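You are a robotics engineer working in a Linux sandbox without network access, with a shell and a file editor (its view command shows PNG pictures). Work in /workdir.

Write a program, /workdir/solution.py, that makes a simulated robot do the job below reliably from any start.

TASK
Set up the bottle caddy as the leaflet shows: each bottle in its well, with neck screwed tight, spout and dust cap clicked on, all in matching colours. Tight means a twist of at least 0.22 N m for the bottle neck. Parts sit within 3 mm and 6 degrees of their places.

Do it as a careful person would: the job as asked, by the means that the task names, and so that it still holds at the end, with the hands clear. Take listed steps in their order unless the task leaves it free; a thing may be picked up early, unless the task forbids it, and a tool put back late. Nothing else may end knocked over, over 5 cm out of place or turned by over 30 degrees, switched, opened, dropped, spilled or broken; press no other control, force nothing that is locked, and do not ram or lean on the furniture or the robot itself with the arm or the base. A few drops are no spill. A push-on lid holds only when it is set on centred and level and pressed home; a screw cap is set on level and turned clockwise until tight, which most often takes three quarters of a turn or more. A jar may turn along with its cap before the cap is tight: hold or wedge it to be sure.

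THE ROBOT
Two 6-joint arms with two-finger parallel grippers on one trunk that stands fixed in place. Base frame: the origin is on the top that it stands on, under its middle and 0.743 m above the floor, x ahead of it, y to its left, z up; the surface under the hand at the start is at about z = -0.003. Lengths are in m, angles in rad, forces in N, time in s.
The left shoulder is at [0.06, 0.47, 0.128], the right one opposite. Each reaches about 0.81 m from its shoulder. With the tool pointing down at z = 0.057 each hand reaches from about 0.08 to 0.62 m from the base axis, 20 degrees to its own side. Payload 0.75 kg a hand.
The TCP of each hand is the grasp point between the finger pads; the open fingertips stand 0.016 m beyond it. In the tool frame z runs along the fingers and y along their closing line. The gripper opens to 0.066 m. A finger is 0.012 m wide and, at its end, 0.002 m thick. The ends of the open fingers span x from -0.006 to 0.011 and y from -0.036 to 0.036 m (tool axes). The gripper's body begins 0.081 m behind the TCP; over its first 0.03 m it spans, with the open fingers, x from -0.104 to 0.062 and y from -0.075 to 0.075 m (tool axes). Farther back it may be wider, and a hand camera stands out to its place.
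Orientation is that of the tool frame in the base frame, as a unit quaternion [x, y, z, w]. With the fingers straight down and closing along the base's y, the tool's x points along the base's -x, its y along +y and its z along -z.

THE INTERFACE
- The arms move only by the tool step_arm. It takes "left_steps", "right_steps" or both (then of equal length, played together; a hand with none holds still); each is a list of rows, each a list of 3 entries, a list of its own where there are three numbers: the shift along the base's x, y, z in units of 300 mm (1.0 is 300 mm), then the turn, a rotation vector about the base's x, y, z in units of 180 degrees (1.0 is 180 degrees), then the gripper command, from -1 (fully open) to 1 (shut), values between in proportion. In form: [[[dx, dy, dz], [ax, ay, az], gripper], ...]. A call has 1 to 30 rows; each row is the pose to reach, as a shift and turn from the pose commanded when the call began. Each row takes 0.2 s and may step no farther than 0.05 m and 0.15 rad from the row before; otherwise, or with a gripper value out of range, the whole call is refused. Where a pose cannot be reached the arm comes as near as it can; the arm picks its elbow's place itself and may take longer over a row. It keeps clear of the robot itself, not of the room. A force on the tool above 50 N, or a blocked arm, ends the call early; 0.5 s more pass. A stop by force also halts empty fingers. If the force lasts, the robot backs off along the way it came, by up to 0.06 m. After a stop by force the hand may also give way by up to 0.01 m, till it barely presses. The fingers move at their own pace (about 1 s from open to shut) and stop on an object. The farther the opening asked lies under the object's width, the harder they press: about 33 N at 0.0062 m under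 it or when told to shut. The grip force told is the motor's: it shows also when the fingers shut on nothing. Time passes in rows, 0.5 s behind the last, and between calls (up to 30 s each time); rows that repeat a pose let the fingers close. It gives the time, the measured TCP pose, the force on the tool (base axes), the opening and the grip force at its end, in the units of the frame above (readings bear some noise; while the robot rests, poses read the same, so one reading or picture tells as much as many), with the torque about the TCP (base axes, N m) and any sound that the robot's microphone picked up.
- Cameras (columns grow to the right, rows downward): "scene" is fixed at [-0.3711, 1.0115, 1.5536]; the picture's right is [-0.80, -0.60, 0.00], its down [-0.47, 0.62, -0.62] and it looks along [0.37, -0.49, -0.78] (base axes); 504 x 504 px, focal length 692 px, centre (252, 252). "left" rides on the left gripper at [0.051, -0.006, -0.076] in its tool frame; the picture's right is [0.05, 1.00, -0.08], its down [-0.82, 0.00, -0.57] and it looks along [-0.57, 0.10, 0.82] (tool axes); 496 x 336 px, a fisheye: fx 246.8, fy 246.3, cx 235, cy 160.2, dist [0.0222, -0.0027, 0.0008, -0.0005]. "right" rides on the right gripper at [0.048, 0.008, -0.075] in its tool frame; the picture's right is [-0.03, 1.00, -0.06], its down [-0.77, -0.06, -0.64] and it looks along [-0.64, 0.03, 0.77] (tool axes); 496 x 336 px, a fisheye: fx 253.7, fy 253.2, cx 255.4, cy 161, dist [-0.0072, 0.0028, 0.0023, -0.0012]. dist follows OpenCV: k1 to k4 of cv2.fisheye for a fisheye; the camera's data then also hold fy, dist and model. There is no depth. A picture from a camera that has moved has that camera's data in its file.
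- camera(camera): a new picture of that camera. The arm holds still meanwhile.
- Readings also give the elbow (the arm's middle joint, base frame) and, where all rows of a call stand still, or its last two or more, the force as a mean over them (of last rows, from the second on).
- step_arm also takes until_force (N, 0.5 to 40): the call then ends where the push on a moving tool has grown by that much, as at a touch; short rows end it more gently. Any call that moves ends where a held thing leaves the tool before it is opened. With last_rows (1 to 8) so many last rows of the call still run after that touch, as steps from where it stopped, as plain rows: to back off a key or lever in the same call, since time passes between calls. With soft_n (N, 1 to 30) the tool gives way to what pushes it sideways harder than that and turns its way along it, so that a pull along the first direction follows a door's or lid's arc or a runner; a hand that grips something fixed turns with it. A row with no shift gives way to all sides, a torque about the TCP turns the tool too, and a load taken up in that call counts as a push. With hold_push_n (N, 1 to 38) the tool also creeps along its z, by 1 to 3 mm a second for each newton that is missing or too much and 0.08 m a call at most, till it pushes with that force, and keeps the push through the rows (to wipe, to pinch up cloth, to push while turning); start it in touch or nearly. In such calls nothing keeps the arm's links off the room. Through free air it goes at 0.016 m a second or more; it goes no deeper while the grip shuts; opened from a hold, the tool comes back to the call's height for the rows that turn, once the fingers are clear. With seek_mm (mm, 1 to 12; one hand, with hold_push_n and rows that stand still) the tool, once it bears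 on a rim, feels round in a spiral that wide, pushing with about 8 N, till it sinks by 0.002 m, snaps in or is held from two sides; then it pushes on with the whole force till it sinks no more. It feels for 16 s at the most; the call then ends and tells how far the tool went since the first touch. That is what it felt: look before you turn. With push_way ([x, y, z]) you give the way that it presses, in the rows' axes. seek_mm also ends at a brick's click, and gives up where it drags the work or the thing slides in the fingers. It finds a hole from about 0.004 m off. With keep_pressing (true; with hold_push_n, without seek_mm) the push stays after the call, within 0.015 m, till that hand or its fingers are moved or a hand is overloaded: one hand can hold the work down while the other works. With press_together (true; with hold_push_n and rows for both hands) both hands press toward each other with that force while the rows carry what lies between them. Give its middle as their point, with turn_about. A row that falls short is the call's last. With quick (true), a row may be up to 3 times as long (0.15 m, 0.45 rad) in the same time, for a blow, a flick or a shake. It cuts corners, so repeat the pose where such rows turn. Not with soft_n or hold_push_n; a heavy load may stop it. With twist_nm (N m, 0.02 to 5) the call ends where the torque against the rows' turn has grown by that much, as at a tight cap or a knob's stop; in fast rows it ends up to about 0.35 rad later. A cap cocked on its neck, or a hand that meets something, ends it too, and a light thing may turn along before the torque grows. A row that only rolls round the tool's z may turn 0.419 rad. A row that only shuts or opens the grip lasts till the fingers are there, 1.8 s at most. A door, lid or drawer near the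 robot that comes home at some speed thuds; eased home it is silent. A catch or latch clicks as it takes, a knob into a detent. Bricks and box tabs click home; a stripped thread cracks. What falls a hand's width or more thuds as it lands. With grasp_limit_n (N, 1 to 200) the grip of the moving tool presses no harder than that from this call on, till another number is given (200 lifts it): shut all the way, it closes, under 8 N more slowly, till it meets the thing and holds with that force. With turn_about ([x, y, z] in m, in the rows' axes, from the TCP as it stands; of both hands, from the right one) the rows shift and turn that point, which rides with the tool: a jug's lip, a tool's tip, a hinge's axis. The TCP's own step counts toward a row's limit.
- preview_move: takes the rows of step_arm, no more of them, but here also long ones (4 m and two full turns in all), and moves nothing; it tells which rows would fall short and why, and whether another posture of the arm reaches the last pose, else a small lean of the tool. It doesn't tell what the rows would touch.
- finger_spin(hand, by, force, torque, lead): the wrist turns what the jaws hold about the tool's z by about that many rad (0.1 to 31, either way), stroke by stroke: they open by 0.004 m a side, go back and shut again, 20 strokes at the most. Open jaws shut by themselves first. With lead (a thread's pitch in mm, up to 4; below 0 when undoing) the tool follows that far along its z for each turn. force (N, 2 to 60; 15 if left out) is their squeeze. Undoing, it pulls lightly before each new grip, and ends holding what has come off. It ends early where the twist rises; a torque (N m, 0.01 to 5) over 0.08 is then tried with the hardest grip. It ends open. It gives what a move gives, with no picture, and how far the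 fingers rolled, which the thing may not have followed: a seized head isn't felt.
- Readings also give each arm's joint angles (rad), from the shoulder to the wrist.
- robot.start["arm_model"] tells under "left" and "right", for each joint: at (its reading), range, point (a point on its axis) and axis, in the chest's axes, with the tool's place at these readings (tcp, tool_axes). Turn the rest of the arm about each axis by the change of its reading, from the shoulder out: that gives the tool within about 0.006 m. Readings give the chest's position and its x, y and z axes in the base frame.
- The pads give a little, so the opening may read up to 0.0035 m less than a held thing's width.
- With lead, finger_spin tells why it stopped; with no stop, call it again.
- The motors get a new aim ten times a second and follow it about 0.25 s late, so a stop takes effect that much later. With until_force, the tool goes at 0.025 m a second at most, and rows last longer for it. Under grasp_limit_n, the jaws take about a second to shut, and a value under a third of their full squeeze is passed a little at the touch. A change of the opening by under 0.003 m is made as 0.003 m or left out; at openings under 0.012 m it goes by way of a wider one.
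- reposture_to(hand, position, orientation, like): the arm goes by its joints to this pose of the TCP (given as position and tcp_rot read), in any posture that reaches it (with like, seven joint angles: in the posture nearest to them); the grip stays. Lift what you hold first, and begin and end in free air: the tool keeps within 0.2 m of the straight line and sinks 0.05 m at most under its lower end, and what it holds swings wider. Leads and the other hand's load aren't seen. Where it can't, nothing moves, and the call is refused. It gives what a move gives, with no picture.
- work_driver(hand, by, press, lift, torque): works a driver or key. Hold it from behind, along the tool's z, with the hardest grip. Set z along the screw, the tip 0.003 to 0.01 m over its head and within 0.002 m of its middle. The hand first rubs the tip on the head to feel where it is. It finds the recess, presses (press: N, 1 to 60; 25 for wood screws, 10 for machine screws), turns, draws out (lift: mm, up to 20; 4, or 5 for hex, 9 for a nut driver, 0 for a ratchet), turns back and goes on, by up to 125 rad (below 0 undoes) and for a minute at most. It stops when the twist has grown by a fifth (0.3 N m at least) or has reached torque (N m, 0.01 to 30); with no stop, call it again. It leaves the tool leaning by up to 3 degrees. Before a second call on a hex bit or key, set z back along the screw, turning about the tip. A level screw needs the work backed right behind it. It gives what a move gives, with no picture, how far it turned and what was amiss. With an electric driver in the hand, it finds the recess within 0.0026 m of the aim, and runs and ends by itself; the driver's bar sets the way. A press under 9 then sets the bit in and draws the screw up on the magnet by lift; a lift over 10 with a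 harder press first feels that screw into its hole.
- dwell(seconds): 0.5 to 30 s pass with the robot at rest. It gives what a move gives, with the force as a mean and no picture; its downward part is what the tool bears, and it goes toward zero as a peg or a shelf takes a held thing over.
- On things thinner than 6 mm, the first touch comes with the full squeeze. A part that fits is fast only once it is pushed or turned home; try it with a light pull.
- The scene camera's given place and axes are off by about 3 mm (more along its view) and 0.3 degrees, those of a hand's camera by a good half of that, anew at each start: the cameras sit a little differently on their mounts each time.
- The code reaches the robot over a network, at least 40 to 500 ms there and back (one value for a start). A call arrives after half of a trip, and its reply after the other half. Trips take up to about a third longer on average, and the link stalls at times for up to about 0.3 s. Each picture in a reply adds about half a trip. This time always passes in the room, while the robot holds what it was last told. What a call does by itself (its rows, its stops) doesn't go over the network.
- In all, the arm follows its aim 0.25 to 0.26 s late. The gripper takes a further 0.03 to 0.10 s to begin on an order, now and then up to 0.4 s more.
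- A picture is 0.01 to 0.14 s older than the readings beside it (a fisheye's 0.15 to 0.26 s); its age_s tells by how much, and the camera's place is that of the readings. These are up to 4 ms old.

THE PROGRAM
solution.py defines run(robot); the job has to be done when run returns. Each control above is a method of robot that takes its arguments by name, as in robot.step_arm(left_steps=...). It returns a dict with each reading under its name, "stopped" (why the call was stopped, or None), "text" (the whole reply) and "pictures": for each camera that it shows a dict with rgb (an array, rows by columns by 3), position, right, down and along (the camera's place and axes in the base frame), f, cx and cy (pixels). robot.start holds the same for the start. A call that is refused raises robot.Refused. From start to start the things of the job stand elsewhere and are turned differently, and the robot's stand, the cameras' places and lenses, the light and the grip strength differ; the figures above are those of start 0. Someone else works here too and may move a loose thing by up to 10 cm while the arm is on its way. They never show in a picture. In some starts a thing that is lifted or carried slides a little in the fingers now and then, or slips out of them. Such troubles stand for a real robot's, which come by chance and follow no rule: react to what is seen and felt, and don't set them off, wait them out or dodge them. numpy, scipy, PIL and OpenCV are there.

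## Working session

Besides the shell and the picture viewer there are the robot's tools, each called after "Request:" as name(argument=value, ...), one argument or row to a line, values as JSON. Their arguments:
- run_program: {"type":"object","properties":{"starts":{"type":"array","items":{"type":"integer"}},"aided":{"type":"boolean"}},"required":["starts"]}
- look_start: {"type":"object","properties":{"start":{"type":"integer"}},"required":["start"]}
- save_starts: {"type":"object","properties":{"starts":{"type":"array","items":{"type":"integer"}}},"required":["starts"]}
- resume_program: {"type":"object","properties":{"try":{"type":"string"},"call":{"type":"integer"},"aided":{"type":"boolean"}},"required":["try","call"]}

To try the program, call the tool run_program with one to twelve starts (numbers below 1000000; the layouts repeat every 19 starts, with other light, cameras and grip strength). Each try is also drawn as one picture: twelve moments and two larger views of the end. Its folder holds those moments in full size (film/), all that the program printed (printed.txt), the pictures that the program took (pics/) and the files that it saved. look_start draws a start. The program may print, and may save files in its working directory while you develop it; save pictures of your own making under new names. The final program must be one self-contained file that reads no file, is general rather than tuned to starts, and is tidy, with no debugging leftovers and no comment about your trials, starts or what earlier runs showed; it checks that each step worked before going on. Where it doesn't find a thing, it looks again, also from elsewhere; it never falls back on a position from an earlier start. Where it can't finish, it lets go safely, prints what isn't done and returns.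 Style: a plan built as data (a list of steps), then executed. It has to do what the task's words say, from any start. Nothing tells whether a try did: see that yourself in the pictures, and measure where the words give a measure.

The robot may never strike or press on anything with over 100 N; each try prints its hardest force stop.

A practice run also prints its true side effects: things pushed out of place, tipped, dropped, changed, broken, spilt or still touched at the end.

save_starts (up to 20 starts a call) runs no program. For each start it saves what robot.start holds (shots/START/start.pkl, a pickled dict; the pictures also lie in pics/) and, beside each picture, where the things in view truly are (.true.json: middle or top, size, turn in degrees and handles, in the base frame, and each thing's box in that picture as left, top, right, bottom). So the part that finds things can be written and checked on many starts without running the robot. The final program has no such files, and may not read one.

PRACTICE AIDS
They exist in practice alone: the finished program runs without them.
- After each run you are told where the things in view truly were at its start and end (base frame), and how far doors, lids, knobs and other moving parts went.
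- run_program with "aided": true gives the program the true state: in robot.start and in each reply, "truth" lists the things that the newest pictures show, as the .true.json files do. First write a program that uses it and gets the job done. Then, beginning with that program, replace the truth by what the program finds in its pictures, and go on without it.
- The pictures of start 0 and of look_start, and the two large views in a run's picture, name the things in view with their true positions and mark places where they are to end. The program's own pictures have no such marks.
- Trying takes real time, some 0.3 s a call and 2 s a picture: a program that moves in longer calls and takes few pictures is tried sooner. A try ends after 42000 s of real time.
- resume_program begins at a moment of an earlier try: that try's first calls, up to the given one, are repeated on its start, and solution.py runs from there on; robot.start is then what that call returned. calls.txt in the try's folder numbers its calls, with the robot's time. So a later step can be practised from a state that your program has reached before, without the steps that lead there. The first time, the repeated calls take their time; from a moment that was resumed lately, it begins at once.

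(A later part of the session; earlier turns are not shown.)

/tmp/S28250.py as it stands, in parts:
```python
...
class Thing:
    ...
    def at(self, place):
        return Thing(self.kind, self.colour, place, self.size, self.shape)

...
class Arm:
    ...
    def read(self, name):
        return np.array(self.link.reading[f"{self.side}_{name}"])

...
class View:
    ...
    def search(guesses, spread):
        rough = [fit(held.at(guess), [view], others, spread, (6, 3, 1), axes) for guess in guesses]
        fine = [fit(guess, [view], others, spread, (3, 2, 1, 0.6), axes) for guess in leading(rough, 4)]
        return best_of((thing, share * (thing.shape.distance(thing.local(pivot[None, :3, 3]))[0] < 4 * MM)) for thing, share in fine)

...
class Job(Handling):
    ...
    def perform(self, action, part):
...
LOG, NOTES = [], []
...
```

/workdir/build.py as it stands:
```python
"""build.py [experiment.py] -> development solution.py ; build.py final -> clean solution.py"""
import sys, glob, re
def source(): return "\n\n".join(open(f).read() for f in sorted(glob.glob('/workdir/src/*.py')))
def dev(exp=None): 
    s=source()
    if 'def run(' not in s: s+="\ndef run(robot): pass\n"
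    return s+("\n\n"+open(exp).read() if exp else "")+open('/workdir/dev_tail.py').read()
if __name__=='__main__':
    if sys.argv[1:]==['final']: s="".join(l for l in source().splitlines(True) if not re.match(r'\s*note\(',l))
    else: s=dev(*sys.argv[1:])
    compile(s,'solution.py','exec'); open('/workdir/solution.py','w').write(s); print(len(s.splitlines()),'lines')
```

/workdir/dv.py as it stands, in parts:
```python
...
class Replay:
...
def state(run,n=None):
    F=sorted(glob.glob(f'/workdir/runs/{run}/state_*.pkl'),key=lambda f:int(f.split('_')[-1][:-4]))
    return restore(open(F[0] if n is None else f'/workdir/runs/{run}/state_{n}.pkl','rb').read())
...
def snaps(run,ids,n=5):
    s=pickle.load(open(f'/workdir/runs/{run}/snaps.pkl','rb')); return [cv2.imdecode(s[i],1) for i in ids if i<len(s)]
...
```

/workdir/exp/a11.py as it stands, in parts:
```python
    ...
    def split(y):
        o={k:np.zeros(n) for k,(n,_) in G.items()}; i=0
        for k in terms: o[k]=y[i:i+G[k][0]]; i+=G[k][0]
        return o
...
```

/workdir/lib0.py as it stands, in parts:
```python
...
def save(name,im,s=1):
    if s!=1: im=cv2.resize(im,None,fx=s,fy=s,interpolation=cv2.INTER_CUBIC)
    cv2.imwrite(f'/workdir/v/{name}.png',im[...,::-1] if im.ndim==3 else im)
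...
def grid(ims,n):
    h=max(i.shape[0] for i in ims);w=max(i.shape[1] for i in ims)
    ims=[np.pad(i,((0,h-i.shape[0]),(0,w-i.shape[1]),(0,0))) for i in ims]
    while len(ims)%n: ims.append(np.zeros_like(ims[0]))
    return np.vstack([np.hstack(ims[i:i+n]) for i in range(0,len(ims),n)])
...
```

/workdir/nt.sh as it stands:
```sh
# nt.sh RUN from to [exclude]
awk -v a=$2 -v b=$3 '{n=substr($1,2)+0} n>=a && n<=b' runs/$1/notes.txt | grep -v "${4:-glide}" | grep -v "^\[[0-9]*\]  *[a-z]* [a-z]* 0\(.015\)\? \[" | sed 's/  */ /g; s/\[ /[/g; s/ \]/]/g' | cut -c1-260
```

View /workdir/v/a.png

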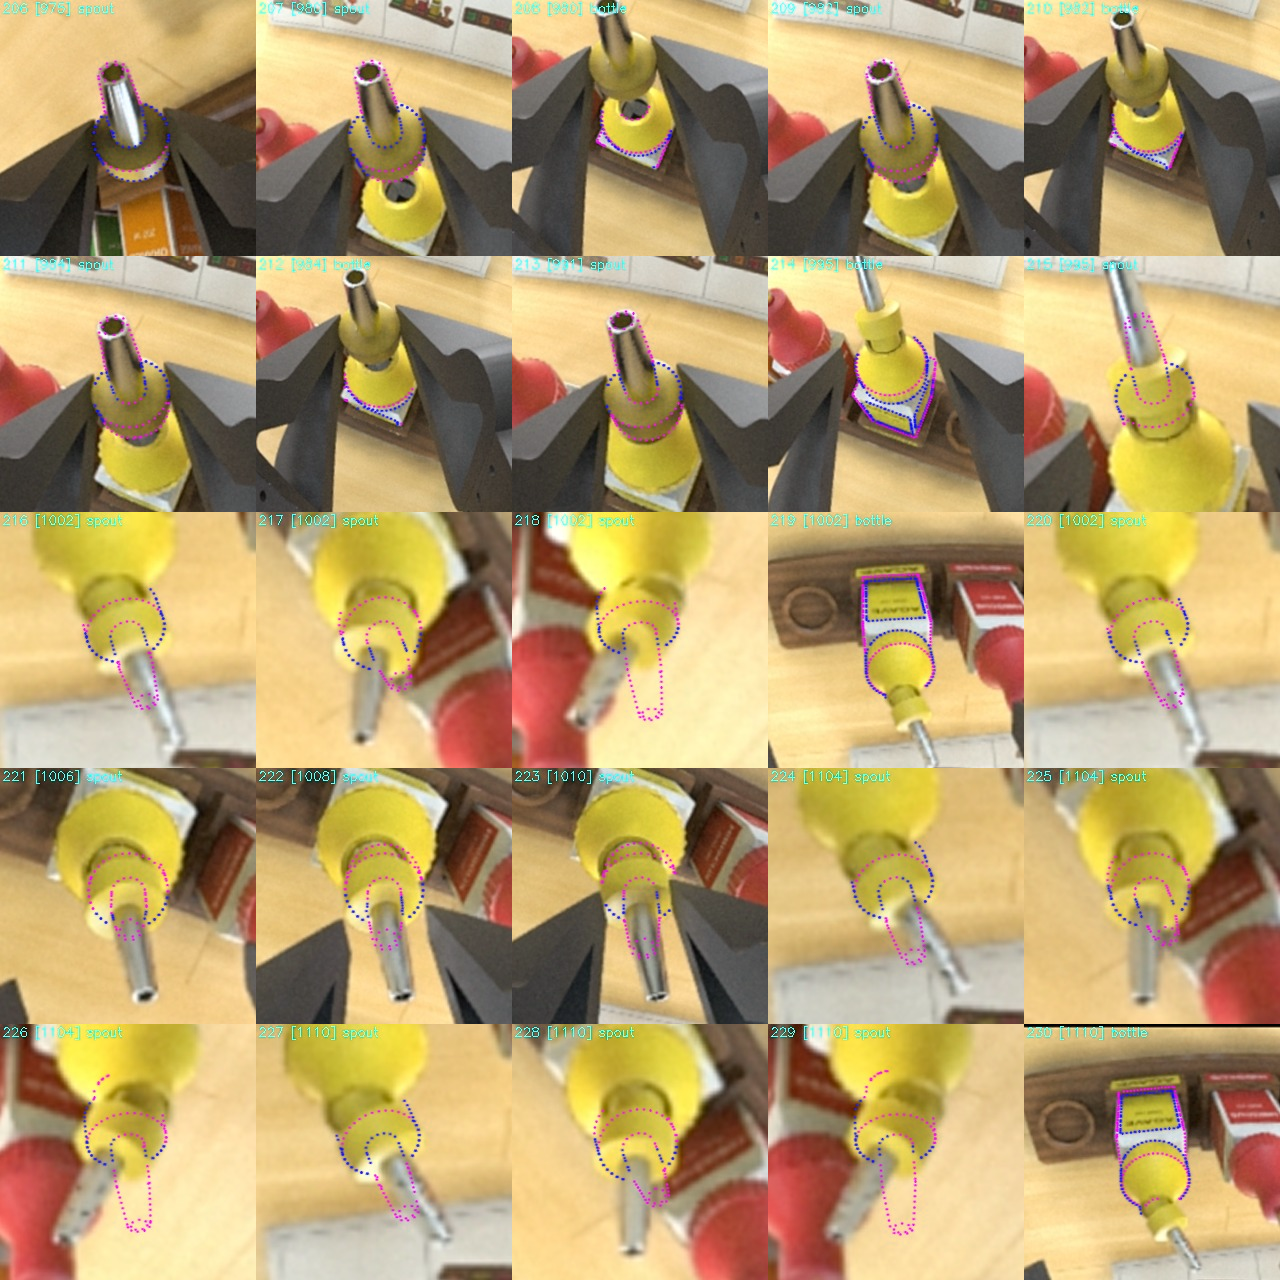

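```bash
cd /workdir && grep -n "SETBACK\|STEP.*jigger" runs/038_start118/notes.txt | cut -c1-130 | head -30; grep -n "jigger" runs/038_start118/notes.txt | grep -v "\]  *copper jigger" | sed 's/  */ /g' | cut -c1-190 | head -50
```

```text
119:[70] STEP clear copper jigger 
1692:[1408] STEP insert copper jigger checkpoint 1408
1714:[1430] SETBACK insert copper jigger the right arm did not get there: stopped in row 5 (right hand): the held thing left the t
1732:[1445] STEP insert copper jigger checkpoint 1445
1738:[1450] SETBACK insert copper jigger the copper jigger is not where it should be 
1818:[1531] STEP insert copper jigger checkpoint 1531
1888:[1606] SETBACK insert copper jigger the copper jigger is nowhere to be seen 
1901:[1613] STEP insert copper jigger checkpoint 1613
1911:[1625] SETBACK insert copper jigger the right hand has met something 
1925:[1631] STEP insert copper jigger checkpoint 1631
1992:[1708] SETBACK insert copper jigger there is no room to handle the copper jigger 
2053:[1784] STEP insert copper jigger checkpoint 1784
2055:[1784] SETBACK insert copper jigger there is no room to handle the copper jigger 
2061:[1793] STEP insert copper jigger checkpoint 1793
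2063:[1793] SETBACK insert copper jigger there is no room to handle the copper jigger 
2069:[1802] STEP insert copper jigger checkpoint 1802
2130:[1878] SETBACK insert copper jigger the copper jigger is nowhere to be seen 
59:[70] found copper jigger 0.7698 [ 0.1778 -0.0572 0.0409] [0.0055 0.0023 1. ]
119:[70] STEP clear copper jigger 
120:[70] clear copper jigger 0.4122 5.741
1692:[1408] STEP insert copper jigger checkpoint 1408
1693:[1408] choice copper jigger [1308.8, 2.4] right -22
1696:[1412] refit copper jigger 1 0.76 [0.4 0.1 1.2] [-0. 0.1 -0. ] #296
1699:[1416] refit copper jigger 2 0.75 [-0.3 -0.2 0.7] [ 0. 0.1 -0. ] #297
1702:[1419] refit copper jigger 2 0.72 [-0.2 -0.3 0.5] [ 0. 0. -0.] #298
1705:[1421] took copper jigger 43.8 44.39 14.8 0 [-0.1 -1.5 -0.4]
1707:[1423] hold copper jigger 0.66 [-0.1 0.2 -0.8] [-0.2 -0. 0.1] #299
1711:[1428] hold copper jigger 0.65 [ 0.2 0. -0.5] [ 0.1 -0.2 -0. ] #300
1714:[1430] SETBACK insert copper jigger the right arm did not get there: stopped in row 5 (right hand): the held thing left the tool; the commanded pose is now the measured one 
1715:[1430] choice copper jigger [7.6, 24.2, 36.0] right -22
1728:[1445] relocate copper jigger [0.0, 0.0, 0.32] [0.1274 0.12 0.0738] [ 0.2816 -0.2638 0.0171] [-0.4646 -0.8851 0.0276] ['#302', '#303', '#304']
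1732:[1445] STEP insert copper jigger checkpoint 1445
1733:[1445] choice copper jigger [inf, 14.5, inf, 8.2] right 82
1737:[1450] refit copper jigger 1 0.12 [1.1 2.4 0.7] [ 0.3 -0.1 3.1] #307
1738:[1450] SETBACK insert copper jigger the copper jigger is not where it should be 
1779:[1518] found copper jigger 0.04922 [ 0.2893 -0.2414 0.0408] [ 0.0004 -0.0012 1. ]
1784:[1518] found copper jigger 0.04922 [ 0.2893 -0.2414 0.0408] [ 0.0004 -0.0012 1. ]
1795:[1518] found copper jigger 0.3419 [ 0.2864 -0.2449 0.0314] [ 0.1151 0.9919 -0.0539]
1807:[1524] relocate copper jigger [0.28, 0.02, 0.28] [ 0.2864 -0.2449 0.0314] [ 0.288 -0.2454 0.0285] [0.1379 0.9904 0.0131] ['#308', '#309', '#310']
1817:[1531] relocate copper jigger [0.28, 0.02, 0.2] [ 0.2864 -0.2449 0.0314] [ 0.288 -0.2453 0.028 ] [0.128 0.9917 0.0121] ['#311', '#312', '#313']
1818:[1531] STEP insert copper jigger checkpoint 1531
1859:[1600] found copper jigger 0.06403 [ 0.2938 -0.2038 0.0441] [0.0004 0.0011 1. ]
1865:[1600] found copper jigger 0.06403 [ 0.2938 -0.2038 0.0441] [0.0004 0.0011 1. ]
1878:[1600] found copper jigger 0.1922 [ 0.2867 -0.2444 0.0315] [ 0.12 0.9916 -0.0475]
1887:[1606] relocate copper jigger [0.28, 0.02, 0.16] [ 0.2867 -0.2444 0.0315] [ 0.2881 -0.2451 0.0283] [0.1304 0.9914 0.0147] ['#314', '#315', '#316']
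1888:[1606] SETBACK insert copper jigger the copper jigger is nowhere to be seen 
1900:[1613] relocate copper jigger [0.3, 0.02, 0.02] [ 0.2867 -0.2444 0.0315] [ 0.288 -0.2451 0.0286] [0.1276 0.9918 0.0001] ['#317', '#318', '#319']
1901:[1613] STEP insert copper jigger checkpoint 1613
1902:[1613] choice copper jigger [2655789.5, 931.9, 2647264.6, 17.4] right 120
1907:[1618] refit copper jigger 1 0.39 [-2.5 -1.1 -0.8] [-0.2 0. -4.2] #320
1910:[1623] refit copper jigger 2 0.28 [-0.2 0.5 -0.7] [-0.5 0.1 0.2] #321
1911:[1625] SETBACK insert copper jigger the right hand has met something 
1924:[1631] relocate copper jigger [0.24, 0.02, 0.11] [ 0.2853 -0.2456 0.0271] [ 0.2867 -0.245 0.0272] [0.1768 0.9832 0.0445] ['#322', '#323', '#324']
1925:[1631] STEP insert copper jigger checkpoint 1631
1966:[1700] found copper jigger 0.0611 [ 0.293 -0.2026 0.0442] [0.0009 0.0004 1. ]
1972:[1700] found copper jigger 0.1501 [0.3238 0.0423 0.0577] [-0.0004 -0. 1. ]
1985:[1700] found copper jigger 0.2038 [0.3234 0.0378 0.057 ] [ 0.0122 -0.0033 -0.9999]
1990:[1708] relocate copper jigger [0.32, 0.0, 0.0] [0.3234 0.0378 0.057 ] [0.3242 0.0351 0.0541] [ 0.0724 -0.1577 -0.9848] ['#325', '#326', '#327']
1991:[1708] choice copper jigger [140672327.6, 474207.8, 874.0, 841.5] right 120
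1992:[1708] SETBACK insert copper jigger there is no room to handle the copper jigger 
2031:[1776] found copper jigger 0.03399 [ 0.2802 -0.1907 0.0579] [-0.001 -0.0025 1. ]
2036:[1776] found copper jigger 0.03399 [ 0.2802 -0.1907 0.0579] [-0.001 -0.0025 1. ]
2047:[1776] found copper jigger 0.1259 [ 0.2851 -0.2477 0.0206] [-0.2266 -0.9714 -0.0717]
2052:[1784] relocate copper jigger [0.32, 0.0, 0.0] [0.3242 0.0351 0.0541] [0.3237 0.0313 0.0525] [ 0.0743 -0.2272 -0.971 ] ['#328', '#329', '#330']
2053:[1784] STEP insert copper jigger checkpoint 1784
2054:[1784] choice copper jigger [44911727.0, 112282.0, 1005.6, 693.2] right 113
2055:[1784] SETBACK insert copper jigger there is no room to handle the copper jigger 
```

```bash
cd /workdir && cat src/65_grips.py; ls runs/038_start118 | grep -v state_; ls runs/038_start118/film
```

```text
# ---------------------------------------------------------------- choosing grips

# How the fingers meet a part: the height on its axis, where that point lies along the tool's x and z, the part's width
# there and the opening (all mm); the squeeze in N; and how unsuited some leans of the tool are at the part's seat.
# A lean is the angle between tool and part in degrees, above 0 where the camera is on the side of the part's top.
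Grip = namedtuple("Grip", "height x z width opening squeeze leans")
STEEP = {-45: 30, -15: 2, 0: 0, 15: 2, 30: 7, 60: 30}
CARRYING = {"bottle": Grip(70, 3, 6, 47.7, 64, 200, {-90: 25, -45: 12, -30: 3.2, -15: 1, 0: 0, 8: 1, 20: 5.5, 35: 6, 50: 4, 90: 9}),
            "neck": Grip(9, 2, 10, 47.3, 66, 15, {-90: 20, -45: 3, -5: 0, 5: 1, 20: 30, 50: 30, 65: 12, 90: 20}),
            "spout": Grip(17.5, 3, 8, 23.6, 37, 15, {-90: 14, -45: 4, 0: 0, 20: 0.3, 30: 4, 38: 4, 45: 1, 52: 1, 60: 2, 90: 11}),
            "cap": Grip(20, 3, 11.5, 15.3, 29, 2.2, {-90: 16, -45: 6, 0: 2, 15: 1.5, 25: 4, 37: 3, 45: 0, 53: 0, 68: 3, 90: 12}),
            "jigger": Grip(84, 3, 6, 41, 56, 15, {-90: 20, -45: 4, -10: 0, 5: 1, 30: 6, 90: 20})}
FASTENING = {"neck": Grip(11, 1, 10, 47.3, 66, 27, {-30: 30, 0: 0, 30: 30}),
             "spout": Grip(30, 3, 13, 9.8, 20, 10, STEEP),  # round the tube, with the fingertips over the collar
             "cap": Grip(39, 3, 16, 0, 13, 10, STEEP)}  # shut, just over its top
LEANS = np.arange(-135, 136, 7.5)
Choice = namedtuple("Choice", "cost arm place tool opening")  # tool is given in the frame of the part at its place
RELAY_COST, TOO_AWKWARD = 5.0, 40.0


def endwise(hold):
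    """Whether the fingers meet the part at its two ends."""
    return abs(hold[1, 2]) > 0.7


def levelled(part):
    """A round part's pose, turned about its axis so that its y axis is level."""
    if part.kind == "bottle" or abs(part.axis[2]) > 0.98:
        return part.pose
    return frame(part.axis, np.cross(Z, part.axis), part.pose[:3, 3])


def awkwardness(arm, tools, opening, things, rise):
    """How near the arm comes to its limits and to things at each tool pose, behind it and above it."""
    cost = np.full(tools.shape[:-2], np.inf)
    able = (tools[..., 2, 2] < 0.05) & (np.abs(tools[..., 2, 1]) < 0.3)
    able[able] = arm.leeway(arm.joints_for(tools[able])) > 0
    tools = tools[able]
    ways = np.stack([tools, tools @ shift(-Z * rise / 2), tools @ shift(-Z * rise),
                     shift(Z * rise / 2) @ tools, shift(Z * rise) @ tools], 1)
    q = arm.joints_for(arm.within_reach(ways))
    short = length((arm.within_reach(ways) - ways)[..., :3, 3]) @ [1 / MM, 0.1 / MM, 0.03 / MM, 0.1 / MM, 0.03 / MM]
    gaps = np.vstack([clearances(*arm.bulk(some, opening), things).min(1) for some in np.array_split(q, 1 + len(q) // 300)])
    gaps += [5 * MM * (thing.kind in ("table", "stand")) for thing in things]
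    cost[able] = (np.exp((0.08 - arm.leeway(q).min(1)).clip(None, 1) / 0.06) + np.exp((5 * MM - gaps) / (3.5 * MM)).sum(-1)
                  + short ** 2 + 6 * np.ptp(q, axis=1).max(-1) ** 2 + (tools[:, 2, 1] / 0.08) ** 2 + 0.1 * q[:, 0, 3] ** 2
                  + 6 * (0.75 - q[:, 0, 2]).clip(0))
    for shunned in arm.shunned:
        cost[able] += 7 * np.exp(-np.square((tools - shunned) * [2, 2, 2, 10]).sum((1, 2)))
    return cost


class Approach:
    """The ways for a hand to meet a part."""

    def __init__(self, room, arms, part, grip):
        self.room, self.arms, self.part, self.grip = room, arms, part, grip
        self.things = room.obstacles(part)
        self.spins = turn(Z, np.arange(0, 360, 90 if part.kind == "bottle" else 15) * DEG)
        self.holds = shift(np.array([grip.x, 0, grip.z]) * MM) @ turn(Y, np.pi - LEANS * DEG) @ shift(-Z * grip.height * MM * part.size)

    def opening(self, hold):
        return min(FULL_OPENING, self.part.height + 14 * MM) if endwise(hold) else self.grip.opening * MM

    def costs(self, arm, places, holds, rise=0.06):
        """The cost of each place of the part, hold (its pose in the tool frame) and turn about its axis."""
        tools = np.asarray(places)[:, None, None] @ self.spins @ inverse(holds)[:, None]
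        return awkwardness(arm, tools, self.opening(holds[0]), self.things, rise)

    def fitting(self, arm, holds, rise=None):
        leans = np.arctan2(holds[:, 0, 2], -holds[:, 2, 2]) / DEG
        unsuited = np.interp(leans, *zip(*self.grip.leans.items()))
        return self.costs(arm, [self.room.seat(self.part)], holds, rise or (SEATS[self.part.kind].depth + 15) * MM) + unsuited[:, None]

    def best(self, arm, places, holds, costs):
        place, hold, spin = np.unravel_index(costs.argmin(), costs.shape)
        return Choice(costs.min(), arm, places[place], self.spins[spin] @ inverse(holds[hold]), self.opening(holds[hold]))

    def cheapest(self, choices):
        choice = min(choices, key=lambda choice: choice.cost)
        note("    choice", self.part, [round(float(c.cost), 1) for c in choices], choice.arm.side, round(np.arctan2(choice.tool[2, 0], -choice.tool[2, 2]) / DEG))
        if choice.cost > TOO_AWKWARD * (1 + self.room.setbacks[self.part] / 2):
            raise Setback(f"there is no room to handle the {self.part}")
        return choice

    def pressing(self):
        seat = [self.room.seat(self.part)]
        return self.cheapest([self.best(arm, seat, self.holds, self.fitting(arm, self.holds, 0.035)) for arm in self.arms])

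    def turning(self):
        """Where a hand is to begin its clockwise strokes, and through what angle they can go."""
        seat, found = [self.room.seat(self.part)], []
        for arm in self.arms:
            costs = self.fitting(arm, self.holds, 0.005)
            roll = arm.joints_for(seat[0] @ self.spins @ inverse(self.holds)[:, None])[..., 5]
            worst = np.maximum(costs, self.fitting(arm, self.holds, 0.05))
            for steps in range(1, 16):
                worst = np.maximum(worst, np.where(np.roll(roll, steps, -1) > roll, np.roll(costs, steps, -1), np.inf))
                found.append((self.best(arm, seat, self.holds, worst + 50 / steps), steps * 15 * DEG))
        choice, arc = min(found, key=lambda pair: pair[0].cost)
        return self.cheapest([choice]), arc


class Transfer(Approach):
    """The ways to get a part to its seat: in one grip, or setting it down on the table and taking it anew."""

    def __init__(self, room, arms, part):
        super().__init__(room, arms, part, CARRYING[part.kind])

    @cached_property
    def spots(self):
        """The most open spots on the table."""
        spots, grid = [], self.room.on_table(np.mgrid[0.05:0.55:0.02, -0.5:0.5:0.02, 0:1].reshape(3, -1).T)
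        free = clearance(grid[:, None] + np.outer([0.01, 0.1], Z), np.zeros(2), self.things[1:], 0.09) - self.part.reach / 2
        for _ in range(14):
            spots.append(grid[(free - 0.06 * np.abs(grid[:, 1])).argmax()])
            free[length(grid - spots[-1]) < 0.08] = -1
        return spots

    def places(self, tilt):
        yaws = range(0, 360, 30) if tilt else range(0, 90, 30 if self.part.kind == "bottle" else 90)
        return [resting(self.part, tilt, yaw * DEG, spot).pose for spot in self.spots for yaw in yaws]

    @cached_property
    def relays(self):
        """Places where the part can rest, with the cost of going on from each."""
        rests = [tilt for tilt in RESTS[self.part.kind] if tilt < 180]
        present = min(rests, key=lambda tilt: abs(np.cos(tilt * DEG) - self.part.axis[2]))
        places = [place for tilt in sorted({rests[0], present}) for place in self.places(tilt)]
        handling = np.array([self.costs(arm, places, self.holds).min(-1) for arm in self.arms])
        onward = (handling + [self.fitting(arm, self.holds).min(-1) for arm in self.arms]).min((0, 2))
        again = (handling + (handling + onward[:, None]).min(1, keepdims=True)).min((0, 2)) + RELAY_COST
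        return places, np.minimum(onward, again) + RELAY_COST

    def relaying(self, arm, holds):
        return self.costs(arm, self.relays[0], holds) + self.relays[1][:, None, None]

    def takings(self, way, holds):
        """Each arm's best hold to take the part in, if it is then to go on in this way."""
        here = [levelled(self.part)]
        return [self.best(arm, here, holds, self.costs(arm, here, holds) + way(arm, holds).min((0, 2))[:, None]) for arm in self.arms]

    def taking(self):
        choices = self.takings(self.fitting, self.holds)
        if min(choice.cost for choice in choices) > 1.6 * RELAY_COST:
            choices += self.takings(self.relaying, self.holds)
        if min(choice.cost for choice in choices) > 3 * RELAY_COST and self.part.height < FULL_OPENING - 6 * MM:
            ends = shift((np.outer([0, 3.5, 7], X) + Z * self.grip.z) * MM) @ turn(X, [[np.pi / 2], [-np.pi / 2]])
            choices += self.takings(self.relaying, ends.reshape(-1, 4, 4) @ shift(-Z * self.part.height / 2))
        return self.cheapest(choices)

    def setting_down(self, arm, *choices):
        """Where the arm is to set the part down: where it rests well or, failing that, as it hangs in the hand."""
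        hold, places = arm.hold[None], self.places(np.arccos(-arm.hold[2, 2].clip(-1, 1)) / DEG)
        choices += (self.best(arm, self.relays[0], hold, self.relaying(arm, hold)),
                    self.best(arm, self.relays[0], hold, self.costs(arm, self.relays[0], hold) + 0.6 * TOO_AWKWARD),
                    self.best(arm, places, hold, self.costs(arm, places, hold) / 10 + 0.9 * TOO_AWKWARD))
        return self.cheapest(choices)

    def leaving(self, arm):
        """Where the arm is to put the part as it now holds it."""
        choice = self.best(arm, [self.room.seat(self.part)], arm.hold[None], self.fitting(arm, arm.hold[None]))
        return choice if choice.cost < 1.6 * RELAY_COST else self.setting_down(arm, choice)
calls.txt
film
film.png
log.pkl
notes.txt
pics
printed.txt
snaps.pkl
solution.py
00_0s.png
01_56s.png
02_161s.png
03_254s.png
04_485s.png
05_749s.png
06_1034s.png
07_1281s.png
08_1749s.png
09_2161s.png
10_2816s.png
11_3050s.png
```

```bash
cd /workdir && cat > /tmp/a.py <<'E'
from dv import *
r='038_start118'
save('a',grid(snaps(r,[299,300,301,302,303,304,307,308,309,310,320,321,322,325,326]),5))
E
./py /tmp/a.py; sh nt.sh 038_start118 1421 1450 "settle" | cut -c1-190;  sh nt.sh 038_start118 1518 1531 "glide\|settle\|push \|lower" | cut -c1-190; grep "^\[1518\]\|^\[1445\]\|^\[1524\]" runs/038_start118/notes.txt | sed 's/  */ /g' | cut -c1-120
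```

```text
[1421] took copper jigger 43.8 44.39 14.8 0 [-0.1 -1.5 -0.4]
[1422] glide 6 [1.3 0.1 -1.3] [-1.8 2. 2.8 -4.6 -5.6 5.3]
[1423] hold copper jigger 0.66 [-0.1 0.2 -0.8] [-0.2 -0. 0.1] #299
[1425] glide 25 [0.3 0.6 0.3] [0.1 4.2 -5.2 1.5 4.3 2.9]
[1426] caddy 0.47 [0.1 0.7 0.] -1.546
[1427] glide 9 [-1.3 -0.8 -1.2] [-0.6 -1.2 5.9 2.1 -0.4 -5.1]
[1428] hold copper jigger 0.65 [0.2 0. -0.5] [0.1 -0.2 -0.] #300
[1428] refit walnut caddy 1 0.38 [-0.3 0.5 0.5] [-0. -0. -0.] #301
[1429] robot: step_arm ['stopped in row 5 (right hand): the held thing left the tool; the commanded pose is now the measured one']
[1430] SETBACK insert copper jigger the right arm did not get there: stopped in row 5 (right hand): the held thing left the tool; the commanded pose is now the measured one 
[1430] choice copper jigger [7.6, 24.2, 36.0] right -22
[1432] glide 26 [1. 1.1 4.1] [-2. 6.6 -23.3 1.4 7.9 -1.6]
[1434] glide 9 [-2.6 -0.2 -0.1] [4.4 -4.8 9.8 -0.2 -8.7 0.]
[1437] glide 6 [-1. -2.1 -6.8] [1. 6.8 6.6 0.8 5.8 0.5]
[1438] glide 7 [0.6 0.2 -1.6] [-2.3 3.3 0.1 3.4 -0.3 -5.2]
[1441] glide 32 [0.6 -0.6 3.9] [0.3 -8. 2. -4.3 -2.2 -0.6]
[1443] glide 23 [-0.3 0.2 -0.4] [0.9 -2.1 3.4 -0. -2.8 1.]
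[1444] glide 23 [0.9 -1.5 -2.5] [-11.9 10.1 -4. 18. -5.5 -20.1]
[1445] relocate copper jigger [0.0, 0.0, 0.32] [0.1274 0.12 0.0738] [0.2816 -0.2638 0.0171] [-0.4646 -0.8851 0.0276] ['#302', '#303', '#304']
[1445] caddy 0.52 [-0.6 -0.2 0.] -1.694
[1445] below 0.52 [-0.3 0. 0.7] #305
[1445] seated 0.45 [-6.5 -59.5 -46.7] 88.43 #306 
[1445] STEP insert copper jigger checkpoint 1445
[1445] choice copper jigger [inf, 14.5, inf, 8.2] right 82
[1446] glide 23 [-0.5 -3.1 -3.4] [-4.2 13.1 -2. -9.4 10.6 -6.6]
[1447] glide 14 [0.1 -1.3 1.2] [-4.8 -5.9 0.9 0.4 1.5 -0.8]
[1449] glide 7 [-1. -0.7 -1.2] [-0.2 3.8 0.6 0.2 4.2 -0.2]
[1450] refit copper jigger 1 0.12 [1.1 2.4 0.7] [0.3 -0.1 3.1] #307
[1450] SETBACK insert copper jigger the copper jigger is not where it should be 
[1518] None
[1518] caddy [0.2927 -0.0394 -0.0033] [0.0582 -0.0843 -1.7031] 1.097 0.411
[1518] found copper jigger 0.04922 [0.2893 -0.2414 0.0408] [0.0004 -0.0012 1.]
[1518] found copper jigger 0.04922 [0.2893 -0.2414 0.0408] [0.0004 -0.0012 1.]
[1518] found copper jigger 0.3419 [0.2864 -0.2449 0.0314] [0.1151 0.9919 -0.0539]
[1524] relocate copper jigger [0.28, 0.02, 0.28] [0.2864 -0.2449 0.0314] [0.288 -0.2454 0.0285] [0.1379 0.9904 0.0131] ['#308', '#309', '#310']
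[1531] relocate copper jigger [0.28, 0.02, 0.2] [0.2864 -0.2449 0.0314] [0.288 -0.2453 0.028] [0.128 0.9917 0.0121] ['#311', '#312', '#313']
[1531] STEP insert copper jigger checkpoint 1531
[1445] copper jigger 0.015 [ 0.2541 -0.2146 0.0579] 1 0.1372
[1445] copper jigger 0 [ 0.2618 -0.2334 0.0426] 1 0.08288
[1445] copper jigger 0 [ 0.2816 -0.2638 0.0171] 1 0.3162
[1445] copper jigger 0.015 [ 0.2562 -0.2247 0.0583] 1 0.1634
[1445] copper jigger 0 [ 0.2668 -0.2316 0.0427] 1 0.09522
[1445] relocate copper jigger [0.0, 0.0, 0.32] [0.1274 0.12 0.0738] [ 0.2816 -0.2638 0.0171] [-0.4646 -0.8851 0.0276] ['
[1445] caddy 0.52 [-0.6 -0.2 0. ] -1.694
[1445] below 0.52 [-0.3 0. 0.7] #305
[1445] seated 0.45 [ -6.5 -59.5 -46.7] 88.43 #306 
[1445] STEP insert copper jigger checkpoint 1445
[1445] choice copper jigger [inf, 14.5, inf, 8.2] right 82
[1518] None
[1518] caddy [ 0.2927 -0.0394 -0.0033] [ 0.0582 -0.0843 -1.7031] 1.097 0.411
[1518] copper jigger 0.015 [ 0.2721 -0.2336 0.0606] 7 0.03304
[1518] copper jigger 0.015 [ 0.2798 -0.1891 0.0598] 7 0.0287
[1518] copper jigger 0.015 [0.3219 0.0348 0.0591] 0 0
[1518] copper jigger 0 [ 0.2893 -0.2414 0.0408] 7 0.04922
[1518] found copper jigger 0.04922 [ 0.2893 -0.2414 0.0408] [ 0.0004 -0.0012 1. ]
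[1518] copper jigger 0.015 [ 0.2721 -0.2336 0.0606] 7 0.03304
[1518] copper jigger 0.015 [ 0.2798 -0.1891 0.0598] 7 0.0287
[1518] copper jigger 0.015 [0.3219 0.0348 0.0591] 0 0
[1518] copper jigger 0 [ 0.2893 -0.2414 0.0408] 7 0.04922
[1518] found copper jigger 0.04922 [ 0.2893 -0.2414 0.0408] [ 0.0004 -0.0012 1. ]
[1518] copper jigger 0.015 [ 0.2721 -0.2336 0.0606] 7 0.03304
[1518] copper jigger 0.015 [ 0.2798 -0.1891 0.0598] 7 0.0287
[1518] copper jigger 0.015 [0.3219 0.0348 0.0591] 0 0
[1518] copper jigger 0 [ 0.2893 -0.2414 0.0408] 7 0.04922
[1518] copper jigger 0.015 [ 0.2864 -0.2449 0.0314] 7 0.3419
[1518] copper jigger 0 [ 0.2878 -0.2455 0.0171] 0 0
[1518] copper jigger 0.015 [ 0.2745 -0.2318 0.0578] 7 0.03291
[1518] copper jigger 0.015 [ 0.2752 -0.1867 0.058 ] 7 0.02974
[1518] copper jigger 0.015 [0.322 0.035 0.0591] 0 0
[1518] copper jigger 0 [ 0.2944 -0.239 0.0399] 7 0.06311
[1518] found copper jigger 0.3419 [ 0.2864 -0.2449 0.0314] [ 0.1151 0.9919 -0.0539]
[1524] copper jigger 0.015 [ 0.2815 -0.2495 0.0574] 3 0.0343
[1524] copper jigger 0 [ 0.288 -0.2513 0.0402] 3 0.04365
[1524] copper jigger 0 [ 0.2961 -0.219 0.0437] 3 0.02276
[1524] copper jigger 0.015 [ 0.3011 -0.2093 0.0286] 3 0.1949
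[1524] copper jigger 0 [ 0.2878 -0.2458 0.027 ] 3 0.2776
[1524] copper jigger 0.015 [ 0.2924 -0.2375 0.0584] 3 0.0502
[1524] copper jigger 0 [ 0.29 -0.2601 0.0413] 3 0.05883
[1524] copper jigger 0 [ 0.296 -0.2177 0.0428] 3 0.06532
[1524] relocate copper jigger [0.28, 0.02, 0.28] [ 0.2864 -0.2449 0.0314] [ 0.288 -0.2454 0.0285] [0.1379 0.9904 0.0131]
```

View /workdir/v/a.png

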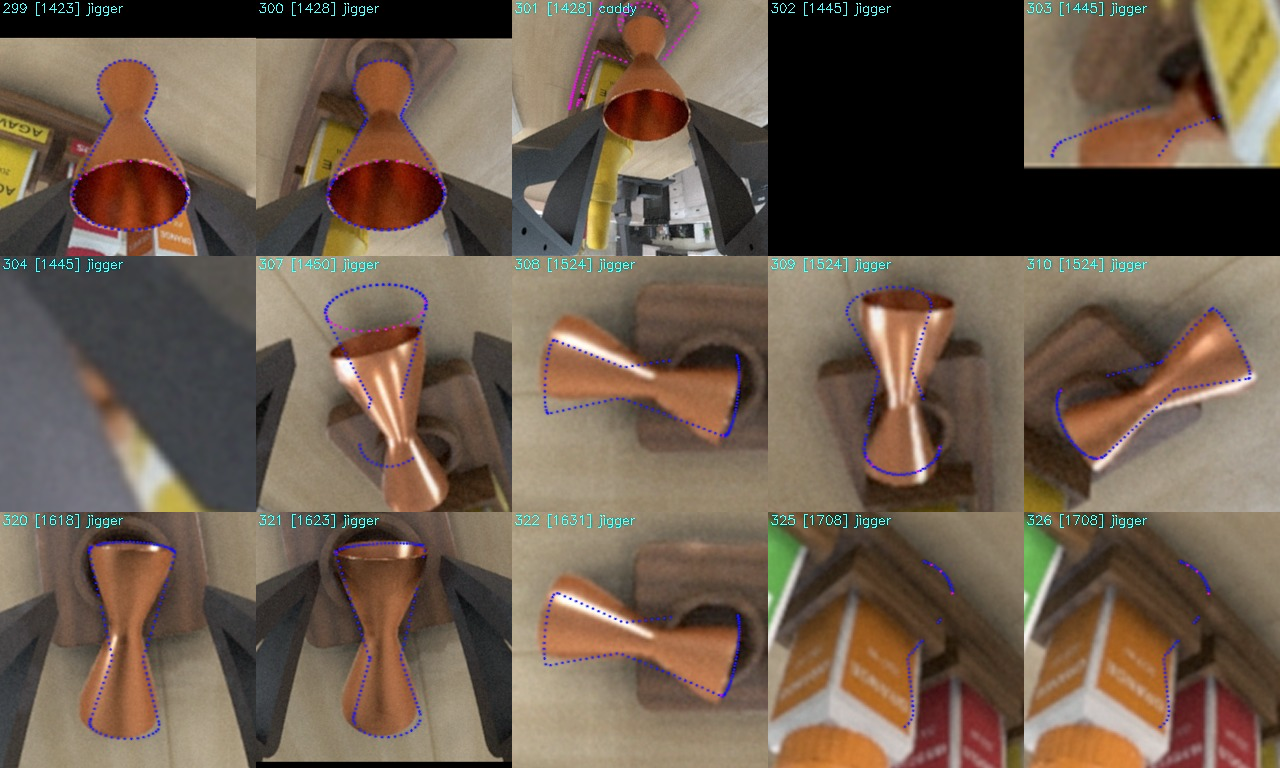

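```bash
cd /workdir && cat > exp/stat.py <<'E'
import re,glob,sys,numpy as np,collections
runs=sorted(sum((glob.glob(f'runs/{p}_start*/notes.txt') for p in sys.argv[1:]),[]))
base=collections.defaultdict(list); ins=collections.defaultdict(list); seated=collections.defaultdict(list); holds=collections.defaultdict(list); sb=collections.Counter(); pushed=[]
for f in runs:
    r=f.split('/')[1]; kind=None; L=open(f).read().split('\n')
    for i,l in enumerate(L):
        m=re.search(r'STEP (\w+) (\w+) (\w+)',l)
        if m: act,col,kind=m.groups(); continue
        if 'SETBACK' in l: sb[re.sub(r'green|red|orange|yellow|left|right|row \d+','',l.split('SETBACK')[1])[:90]]+=1
        m=re.search(r'pushed\? (\S+) (\S+)',l)
        if m and float(m[2])>max(float(m[1])+.12,.38): pushed.append((r,l.strip(),L[i+1].split(']',1)[1].strip()))
        if kind is None: continue
        m=re.search(r'refit \w+ (bottle|caddy) 1 (\S+)',l)
        if m and act=='insert' and 'hold' in L[i-1]: base[kind].append((float(m[2]),r,l.split()[0]))
        m=re.search(r' hold \w+ \w+ (\S+)',l)
        if m: holds[kind].append(float(m[1]))
        m=re.search(r'seated (\S+)',l)
        if m: seated[kind].append((float(m[1]),r,l.split()[0]))
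        m=re.search(r' in (\S+) \[(.*?)\] (\S+)',l)
        if m and kind in('spout','neck'):
            nxt=next((x for x in L[i+1:] if 'STEP' in x or 'SETBACK' in x or ' in ' in x),'')
            v=[float(x) for x in m[2].split()]
            ins[kind].append((v[2],round(np.hypot(*v[:2]),1),r,l.split()[0],'ok' if 'STEP' in nxt else 'again' if ' in ' in nxt and 'SETBACK' not in nxt else 'SETBACK'))
print(len(runs))
for k in base:
    b=sorted(base[k]); print('base',k,len(b),np.percentile([x[0] for x in b],[0,1,3,10,50]).round(2),[x for x in b if '119' not in x[1]][:6])
for k in holds: print('hold',k,np.percentile(holds[k],[0,1,3,10,50]).round(2))
for k in seated:
    b=sorted(seated[k]); print('seated',k,len(b),np.percentile([x[0] for x in b],[0,3,10,50]).round(2),[x for x in b if '119' not in x[1] and '117' not in x[1]][:5])
for k in ins:
    b=sorted(ins[k])[::-1]; print(k,len(b),np.percentile([x[0] for x in b],[10,50,75,90]).round(1)); [print('   ',x) for x in b[:22] if '119' not in x[2]]
for x in sb.most_common(): print(x)
for x in pushed: print(x)
E
python3 exp/stat.py 035 036 038
```

```text
30
base bottle 451 [0.12 0.22 0.26 0.35 0.48] [(0.12, '035_start47', '[267]'), (0.18, '035_start101', '[170]'), (0.2, '036_start108', '[312]'), (0.2, '038_start124', '[134]'), (0.21, '035_start58', '[172]'), (0.22, '035_start105', '[273]')]
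base neck 397 [0.12 0.2  0.3  0.48 0.79] [(0.12, '035_start101', '[576]'), (0.13, '035_start101', '[536]'), (0.13, '035_start101', '[615]'), (0.27, '035_start101', '[428]'), (0.28, '035_start106', '[343]'), (0.3, '035_start101', '[432]')]
base spout 370 [0.   0.17 0.25 0.48 0.64] [(0.0, '035_start102', '[827]'), (0.0, '035_start47', '[868]'), (0.16, '035_start102', '[825]'), (0.16, '035_start105', '[909]'), (0.18, '035_start103', '[842]'), (0.18, '035_start105', '[904]')]
base cap 354 [0.34 0.43 0.48 0.53 0.64] [(0.34, '035_start102', '[1310]'), (0.39, '038_start124', '[1224]'), (0.42, '038_start126', '[1247]'), (0.43, '038_start124', '[1221]'), (0.43, '038_start124', '[1226]'), (0.44, '035_start104', '[1197]')]
base jigger 182 [0.24 0.27 0.3  0.31 0.42] [(0.24, '036_start113', '[1359]'), (0.24, '036_start113', '[1364]'), (0.28, '035_start101', '[1721]'), (0.28, '036_start113', '[1369]'), (0.3, '035_start101', '[1639]'), (0.3, '035_start101', '[1657]')]
hold cap [0.5  0.55 0.57 0.61 0.72]
hold bottle [0.12 0.39 0.48 0.54 0.64]
hold neck [0.3  0.35 0.51 0.57 0.66]
hold spout [0.25 0.32 0.36 0.42 0.58]
hold jigger [0.45 0.48 0.52 0.55 0.62]
seated bottle 123 [0.5  0.59 0.62 0.77] [(0.5, '035_start101', '[305]'), (0.54, '035_start106', '[276]'), (0.54, '038_start120', '[439]'), (0.56, '036_start108', '[340]'), (0.6, '036_start109', '[287]')]
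seated neck 236 [0.08 0.47 0.57 0.69] [(0.16, '036_start114', '[654]'), (0.44, '035_start103', '[686]'), (0.44, '038_start126', '[487]'), (0.47, '036_start113', '[657]'), (0.48, '036_start109', '[544]')]
seated spout 124 [0.26 0.4  0.47 0.66] [(0.34, '035_start102', '[1103]'), (0.42, '035_start102', '[914]'), (0.46, '038_start123', '[1026]'), (0.47, '035_start58', '[780]'), (0.47, '036_start110', '[921]')]
seated cap 114 [0.69 0.71 0.75 0.8 ] [(0.69, '035_start103', '[1448]'), (0.69, '038_start124', '[1253]'), (0.7, '038_start122', '[1392]'), (0.71, '035_start100', '[1081]'), (0.71, '036_start107', '[1102]')]
seated jigger 31 [0.45 0.53 0.6  0.71] [(0.45, '038_start118', '[1445]'), (0.54, '036_start114', '[1550]'), (0.54, '038_start120', '[1533]'), (0.6, '035_start104', '[1462]'), (0.62, '036_start108', '[1317]')]
neck 128 [3.1 4.3 5.6 7.7]
    (9.0, np.float64(2.4), '036_start114', '[423]', 'ok')
    (8.9, np.float64(1.3), '035_start106', '[328]', 'again')
    (8.8, np.float64(0.9), '038_start124', '[403]', 'ok')
    (8.3, np.float64(0.5), '036_start113', '[423]', 'ok')
    (7.5, np.float64(0.7), '038_start121', '[483]', 'ok')
    (7.3, np.float64(0.7), '035_start105', '[367]', 'ok')
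    (7.1, np.float64(0.8), '036_start112', '[413]', 'ok')
    (6.9, np.float64(0.6), '035_start38', '[347]', 'ok')
    (6.8, np.float64(1.1), '036_start112', '[589]', 'ok')
    (6.7, np.float64(0.9), '038_start123', '[647]', 'ok')
    (6.3, np.float64(1.0), '035_start100', '[706]', 'ok')
spout 110 [-0.   1.6  2.6  4.1]
    (12.7, np.float64(0.4), '035_start102', '[1080]', 'again')
    (10.2, np.float64(0.8), '035_start102', '[891]', 'again')
    (10.2, np.float64(0.1), '035_start105', '[794]', 'again')
    (9.4, np.float64(1.2), '035_start58', '[762]', 'ok')
    (8.4, np.float64(3.7), '038_start122', '[912]', 'again')
    (7.9, np.float64(1.3), '038_start122', '[891]', 'again')
    (7.8, np.float64(2.6), '038_start117', '[991]', 'SETBACK')
    (6.4, np.float64(0.9), '038_start117', '[1141]', 'SETBACK')
    (5.5, np.float64(1.8), '035_start102', '[1098]', 'ok')
    (5.2, np.float64(0.4), '036_start108', '[751]', 'ok')
    (4.2, np.float64(0.6), '035_start38', '[884]', 'ok')
    (4.1, np.float64(1.9), '036_start114', '[1105]', 'ok')
    (4.1, np.float64(0.8), '035_start38', '[981]', 'ok')
    (4.0, np.float64(1.5), '035_start101', '[1196]', 'ok')
    (3.9, np.float64(1.3), '035_start38', '[814]', 'ok')
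    (3.5, np.float64(1.2), '035_start101', '[1029]', 'ok')
    (3.4, np.float64(2.2), '035_start100', '[1000]', 'ok')
    (3.1, np.float64(2.2), '035_start101', '[955]', 'ok')
    (3.1, np.float64(1.0), '036_start112', '[838]', 'ok')
    (2.9, np.float64(2.2), '036_start108', '[945]', 'ok')
    (2.9, np.float64(1.7), '038_start118', '[853]', 'ok')
    (2.8, np.float64(1.8), '036_start112', '[937]', 'ok')
(' insert  neck the  neck is nowhere to be seen ', 20)
(' insert  neck the  hand has met something ', 8)
(' insert  neck the  neck is not where it should be ', 5)
(' click  spout the  spout did not click ', 5)
(' insert  cap the  cap does not go in ', 4)
(' insert  neck the  bottle is not where it should be ', 4)
(' insert  spout the  spout is not where it should be ', 4)
(' insert  cap the  arm did not get there: stopped in  ( hand): the held thing  the tool; th', 4)
(' insert copper jigger there is no room to handle the copper jigger ', 4)
(' insert  neck the  neck is not seen on its seat ', 4)
(' insert  cap the  cap is not where it should be ', 3)
(' insert  neck the  arm did not get there: stopped in  ( hand): the held thing  the tool; t', 3)
(' insert  bottle the  bottle is not seen on its seat ', 3)
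(' clear  cap the  arm did not get there: stopped in  ( hand): the held thing  the tool; the', 2)
(' insert  spout the  bottle is not where it should be ', 2)
(' insert copper jigger the  arm did not get there: stopped in  ( hand): the held thing  the', 2)
(' insert  spout the  hand has met something ', 2)
(' insert copper jigger the copper jigger is not where it should be ', 2)
(' insert  cap the  cap lies the other way round ', 2)
(' insert  spout the  spout is not seen on its seat ', 2)
(' insert copper jigger the copper jigger is nowhere to be seen ', 2)
(' insert  neck the  neck has swung in the fingers ', 2)
(' insert  bottle the  bottle is nowhere to be seen ', 2)
(' insert copper jigger the copper jigger has swung in the fingers ', 1)
(' insert  bottle the walnut caddy is not where it should be ', 1)
(' insert  cap the  arm did not get there: out of reach ', 1)
(' insert  spout there is no room to handle the  spout ', 1)
(' tighten  neck the  neck is not seen on its seat ', 1)
(' insert copper jigger the copper jigger has been moved ', 1)
(' insert  spout the fingers did not close ly on the  spout ', 1)
(' insert copper jigger the  hand has met something ', 1)
(' clear  cap the  cap is not where it should be ', 1)
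(' insert  neck the  neck has been moved ', 1)
(' insert  spout the fingers did not get round the  spout ', 1)
('035_start47', '[1413]     pushed? 0.2685 0.4984', 'caddy 0.5 [-6.9  1.4  0.1] -7.405')
('036_start113', '[780]     pushed? 0.4111 0.5542', 'caddy 0.55 [-0.6 -1.9  0. ] -5.667')
('038_start119', '[378]     pushed? 0.2615 0.4467', 'caddy 0.45 [ -1.1 -11.9  -0. ] -0.8473')
('038_start119', '[591]     pushed? 0.1561 0.4322', 'caddy 0.43 [-1.7 10.1  0. ] -1.448')
('038_start121', '[676]     pushed? 0.3669 0.5008', 'caddy 0.5 [15.6 -1.1 -0.1] -2.693')
('038_start123', '[621]     pushed? 0.2438 0.3938', 'caddy 0.39 [ 3.1  0.5 -0. ] -7.863')
```

```bash
cd /workdir && cat > exp/epi.py <<'E'
"collect (view, part before, others, match) of each check_hold by replaying insert steps"
from dv import *
import re
S.ECHO=False; S.DRY=True
def episodes(run,kind):
    R=Replay(run); out=[]
    for l in open(f'runs/{run}/notes.txt'):
        m=re.search(rf'STEP insert (\w+) {kind} checkpoint (\d+)',l)
        if not m: continue
        n=int(m[2]); h=state(run,n); h.link.robot=R; R.i=n; S.LOG[:]=R.L[:n]; ep=[]
        part=h.room.parts[kind,m[1]]
        if part in h.room.fitted+h.room.lost: continue
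        def fh(part,view,others,match):
            r=FH(part,view,others,match); ep.append((R.i,view,part.at(part.pose),[o.at(o.pose) for o in others],match,r)); return r
        S.find_held=fh
        try: h.perform('insert',part)
        except (Done,Setback) as e: pass
        out.append((run,m[1],ep))
    return out
FH=S.find_held
if __name__=='__main__':
    kind=sys.argv[1]; out=[]
    for run in sys.argv[3:]:
        out+=episodes(run,kind)
    for _,_,ep in out:
        for e in ep: e[1].arm.link.robot=None
    pickle.dump(out,open(sys.argv[2],'wb'))
E
(time ./py exp/epi.py spout /tmp/ep1.pkl 038_start117 038_start118 038_start120 038_start121 038_start122 | tail -5) 2>&1 &
./py exp/epi.py spout /tmp/ep2.pkl 038_start123 038_start124 038_start125 038_start126 035_start102 035_start105| tail -5; wait
```

```text
DIVERGED 858 step_arm camera
DIVERGED 1005 step_arm camera
DIVERGED 1055 step_arm step_arm
DIVERGED 793 camera step_arm
DIVERGED 886 camera step_arm

real	1m40.449s
user	1m39.327s
sys	0m0.606s
```

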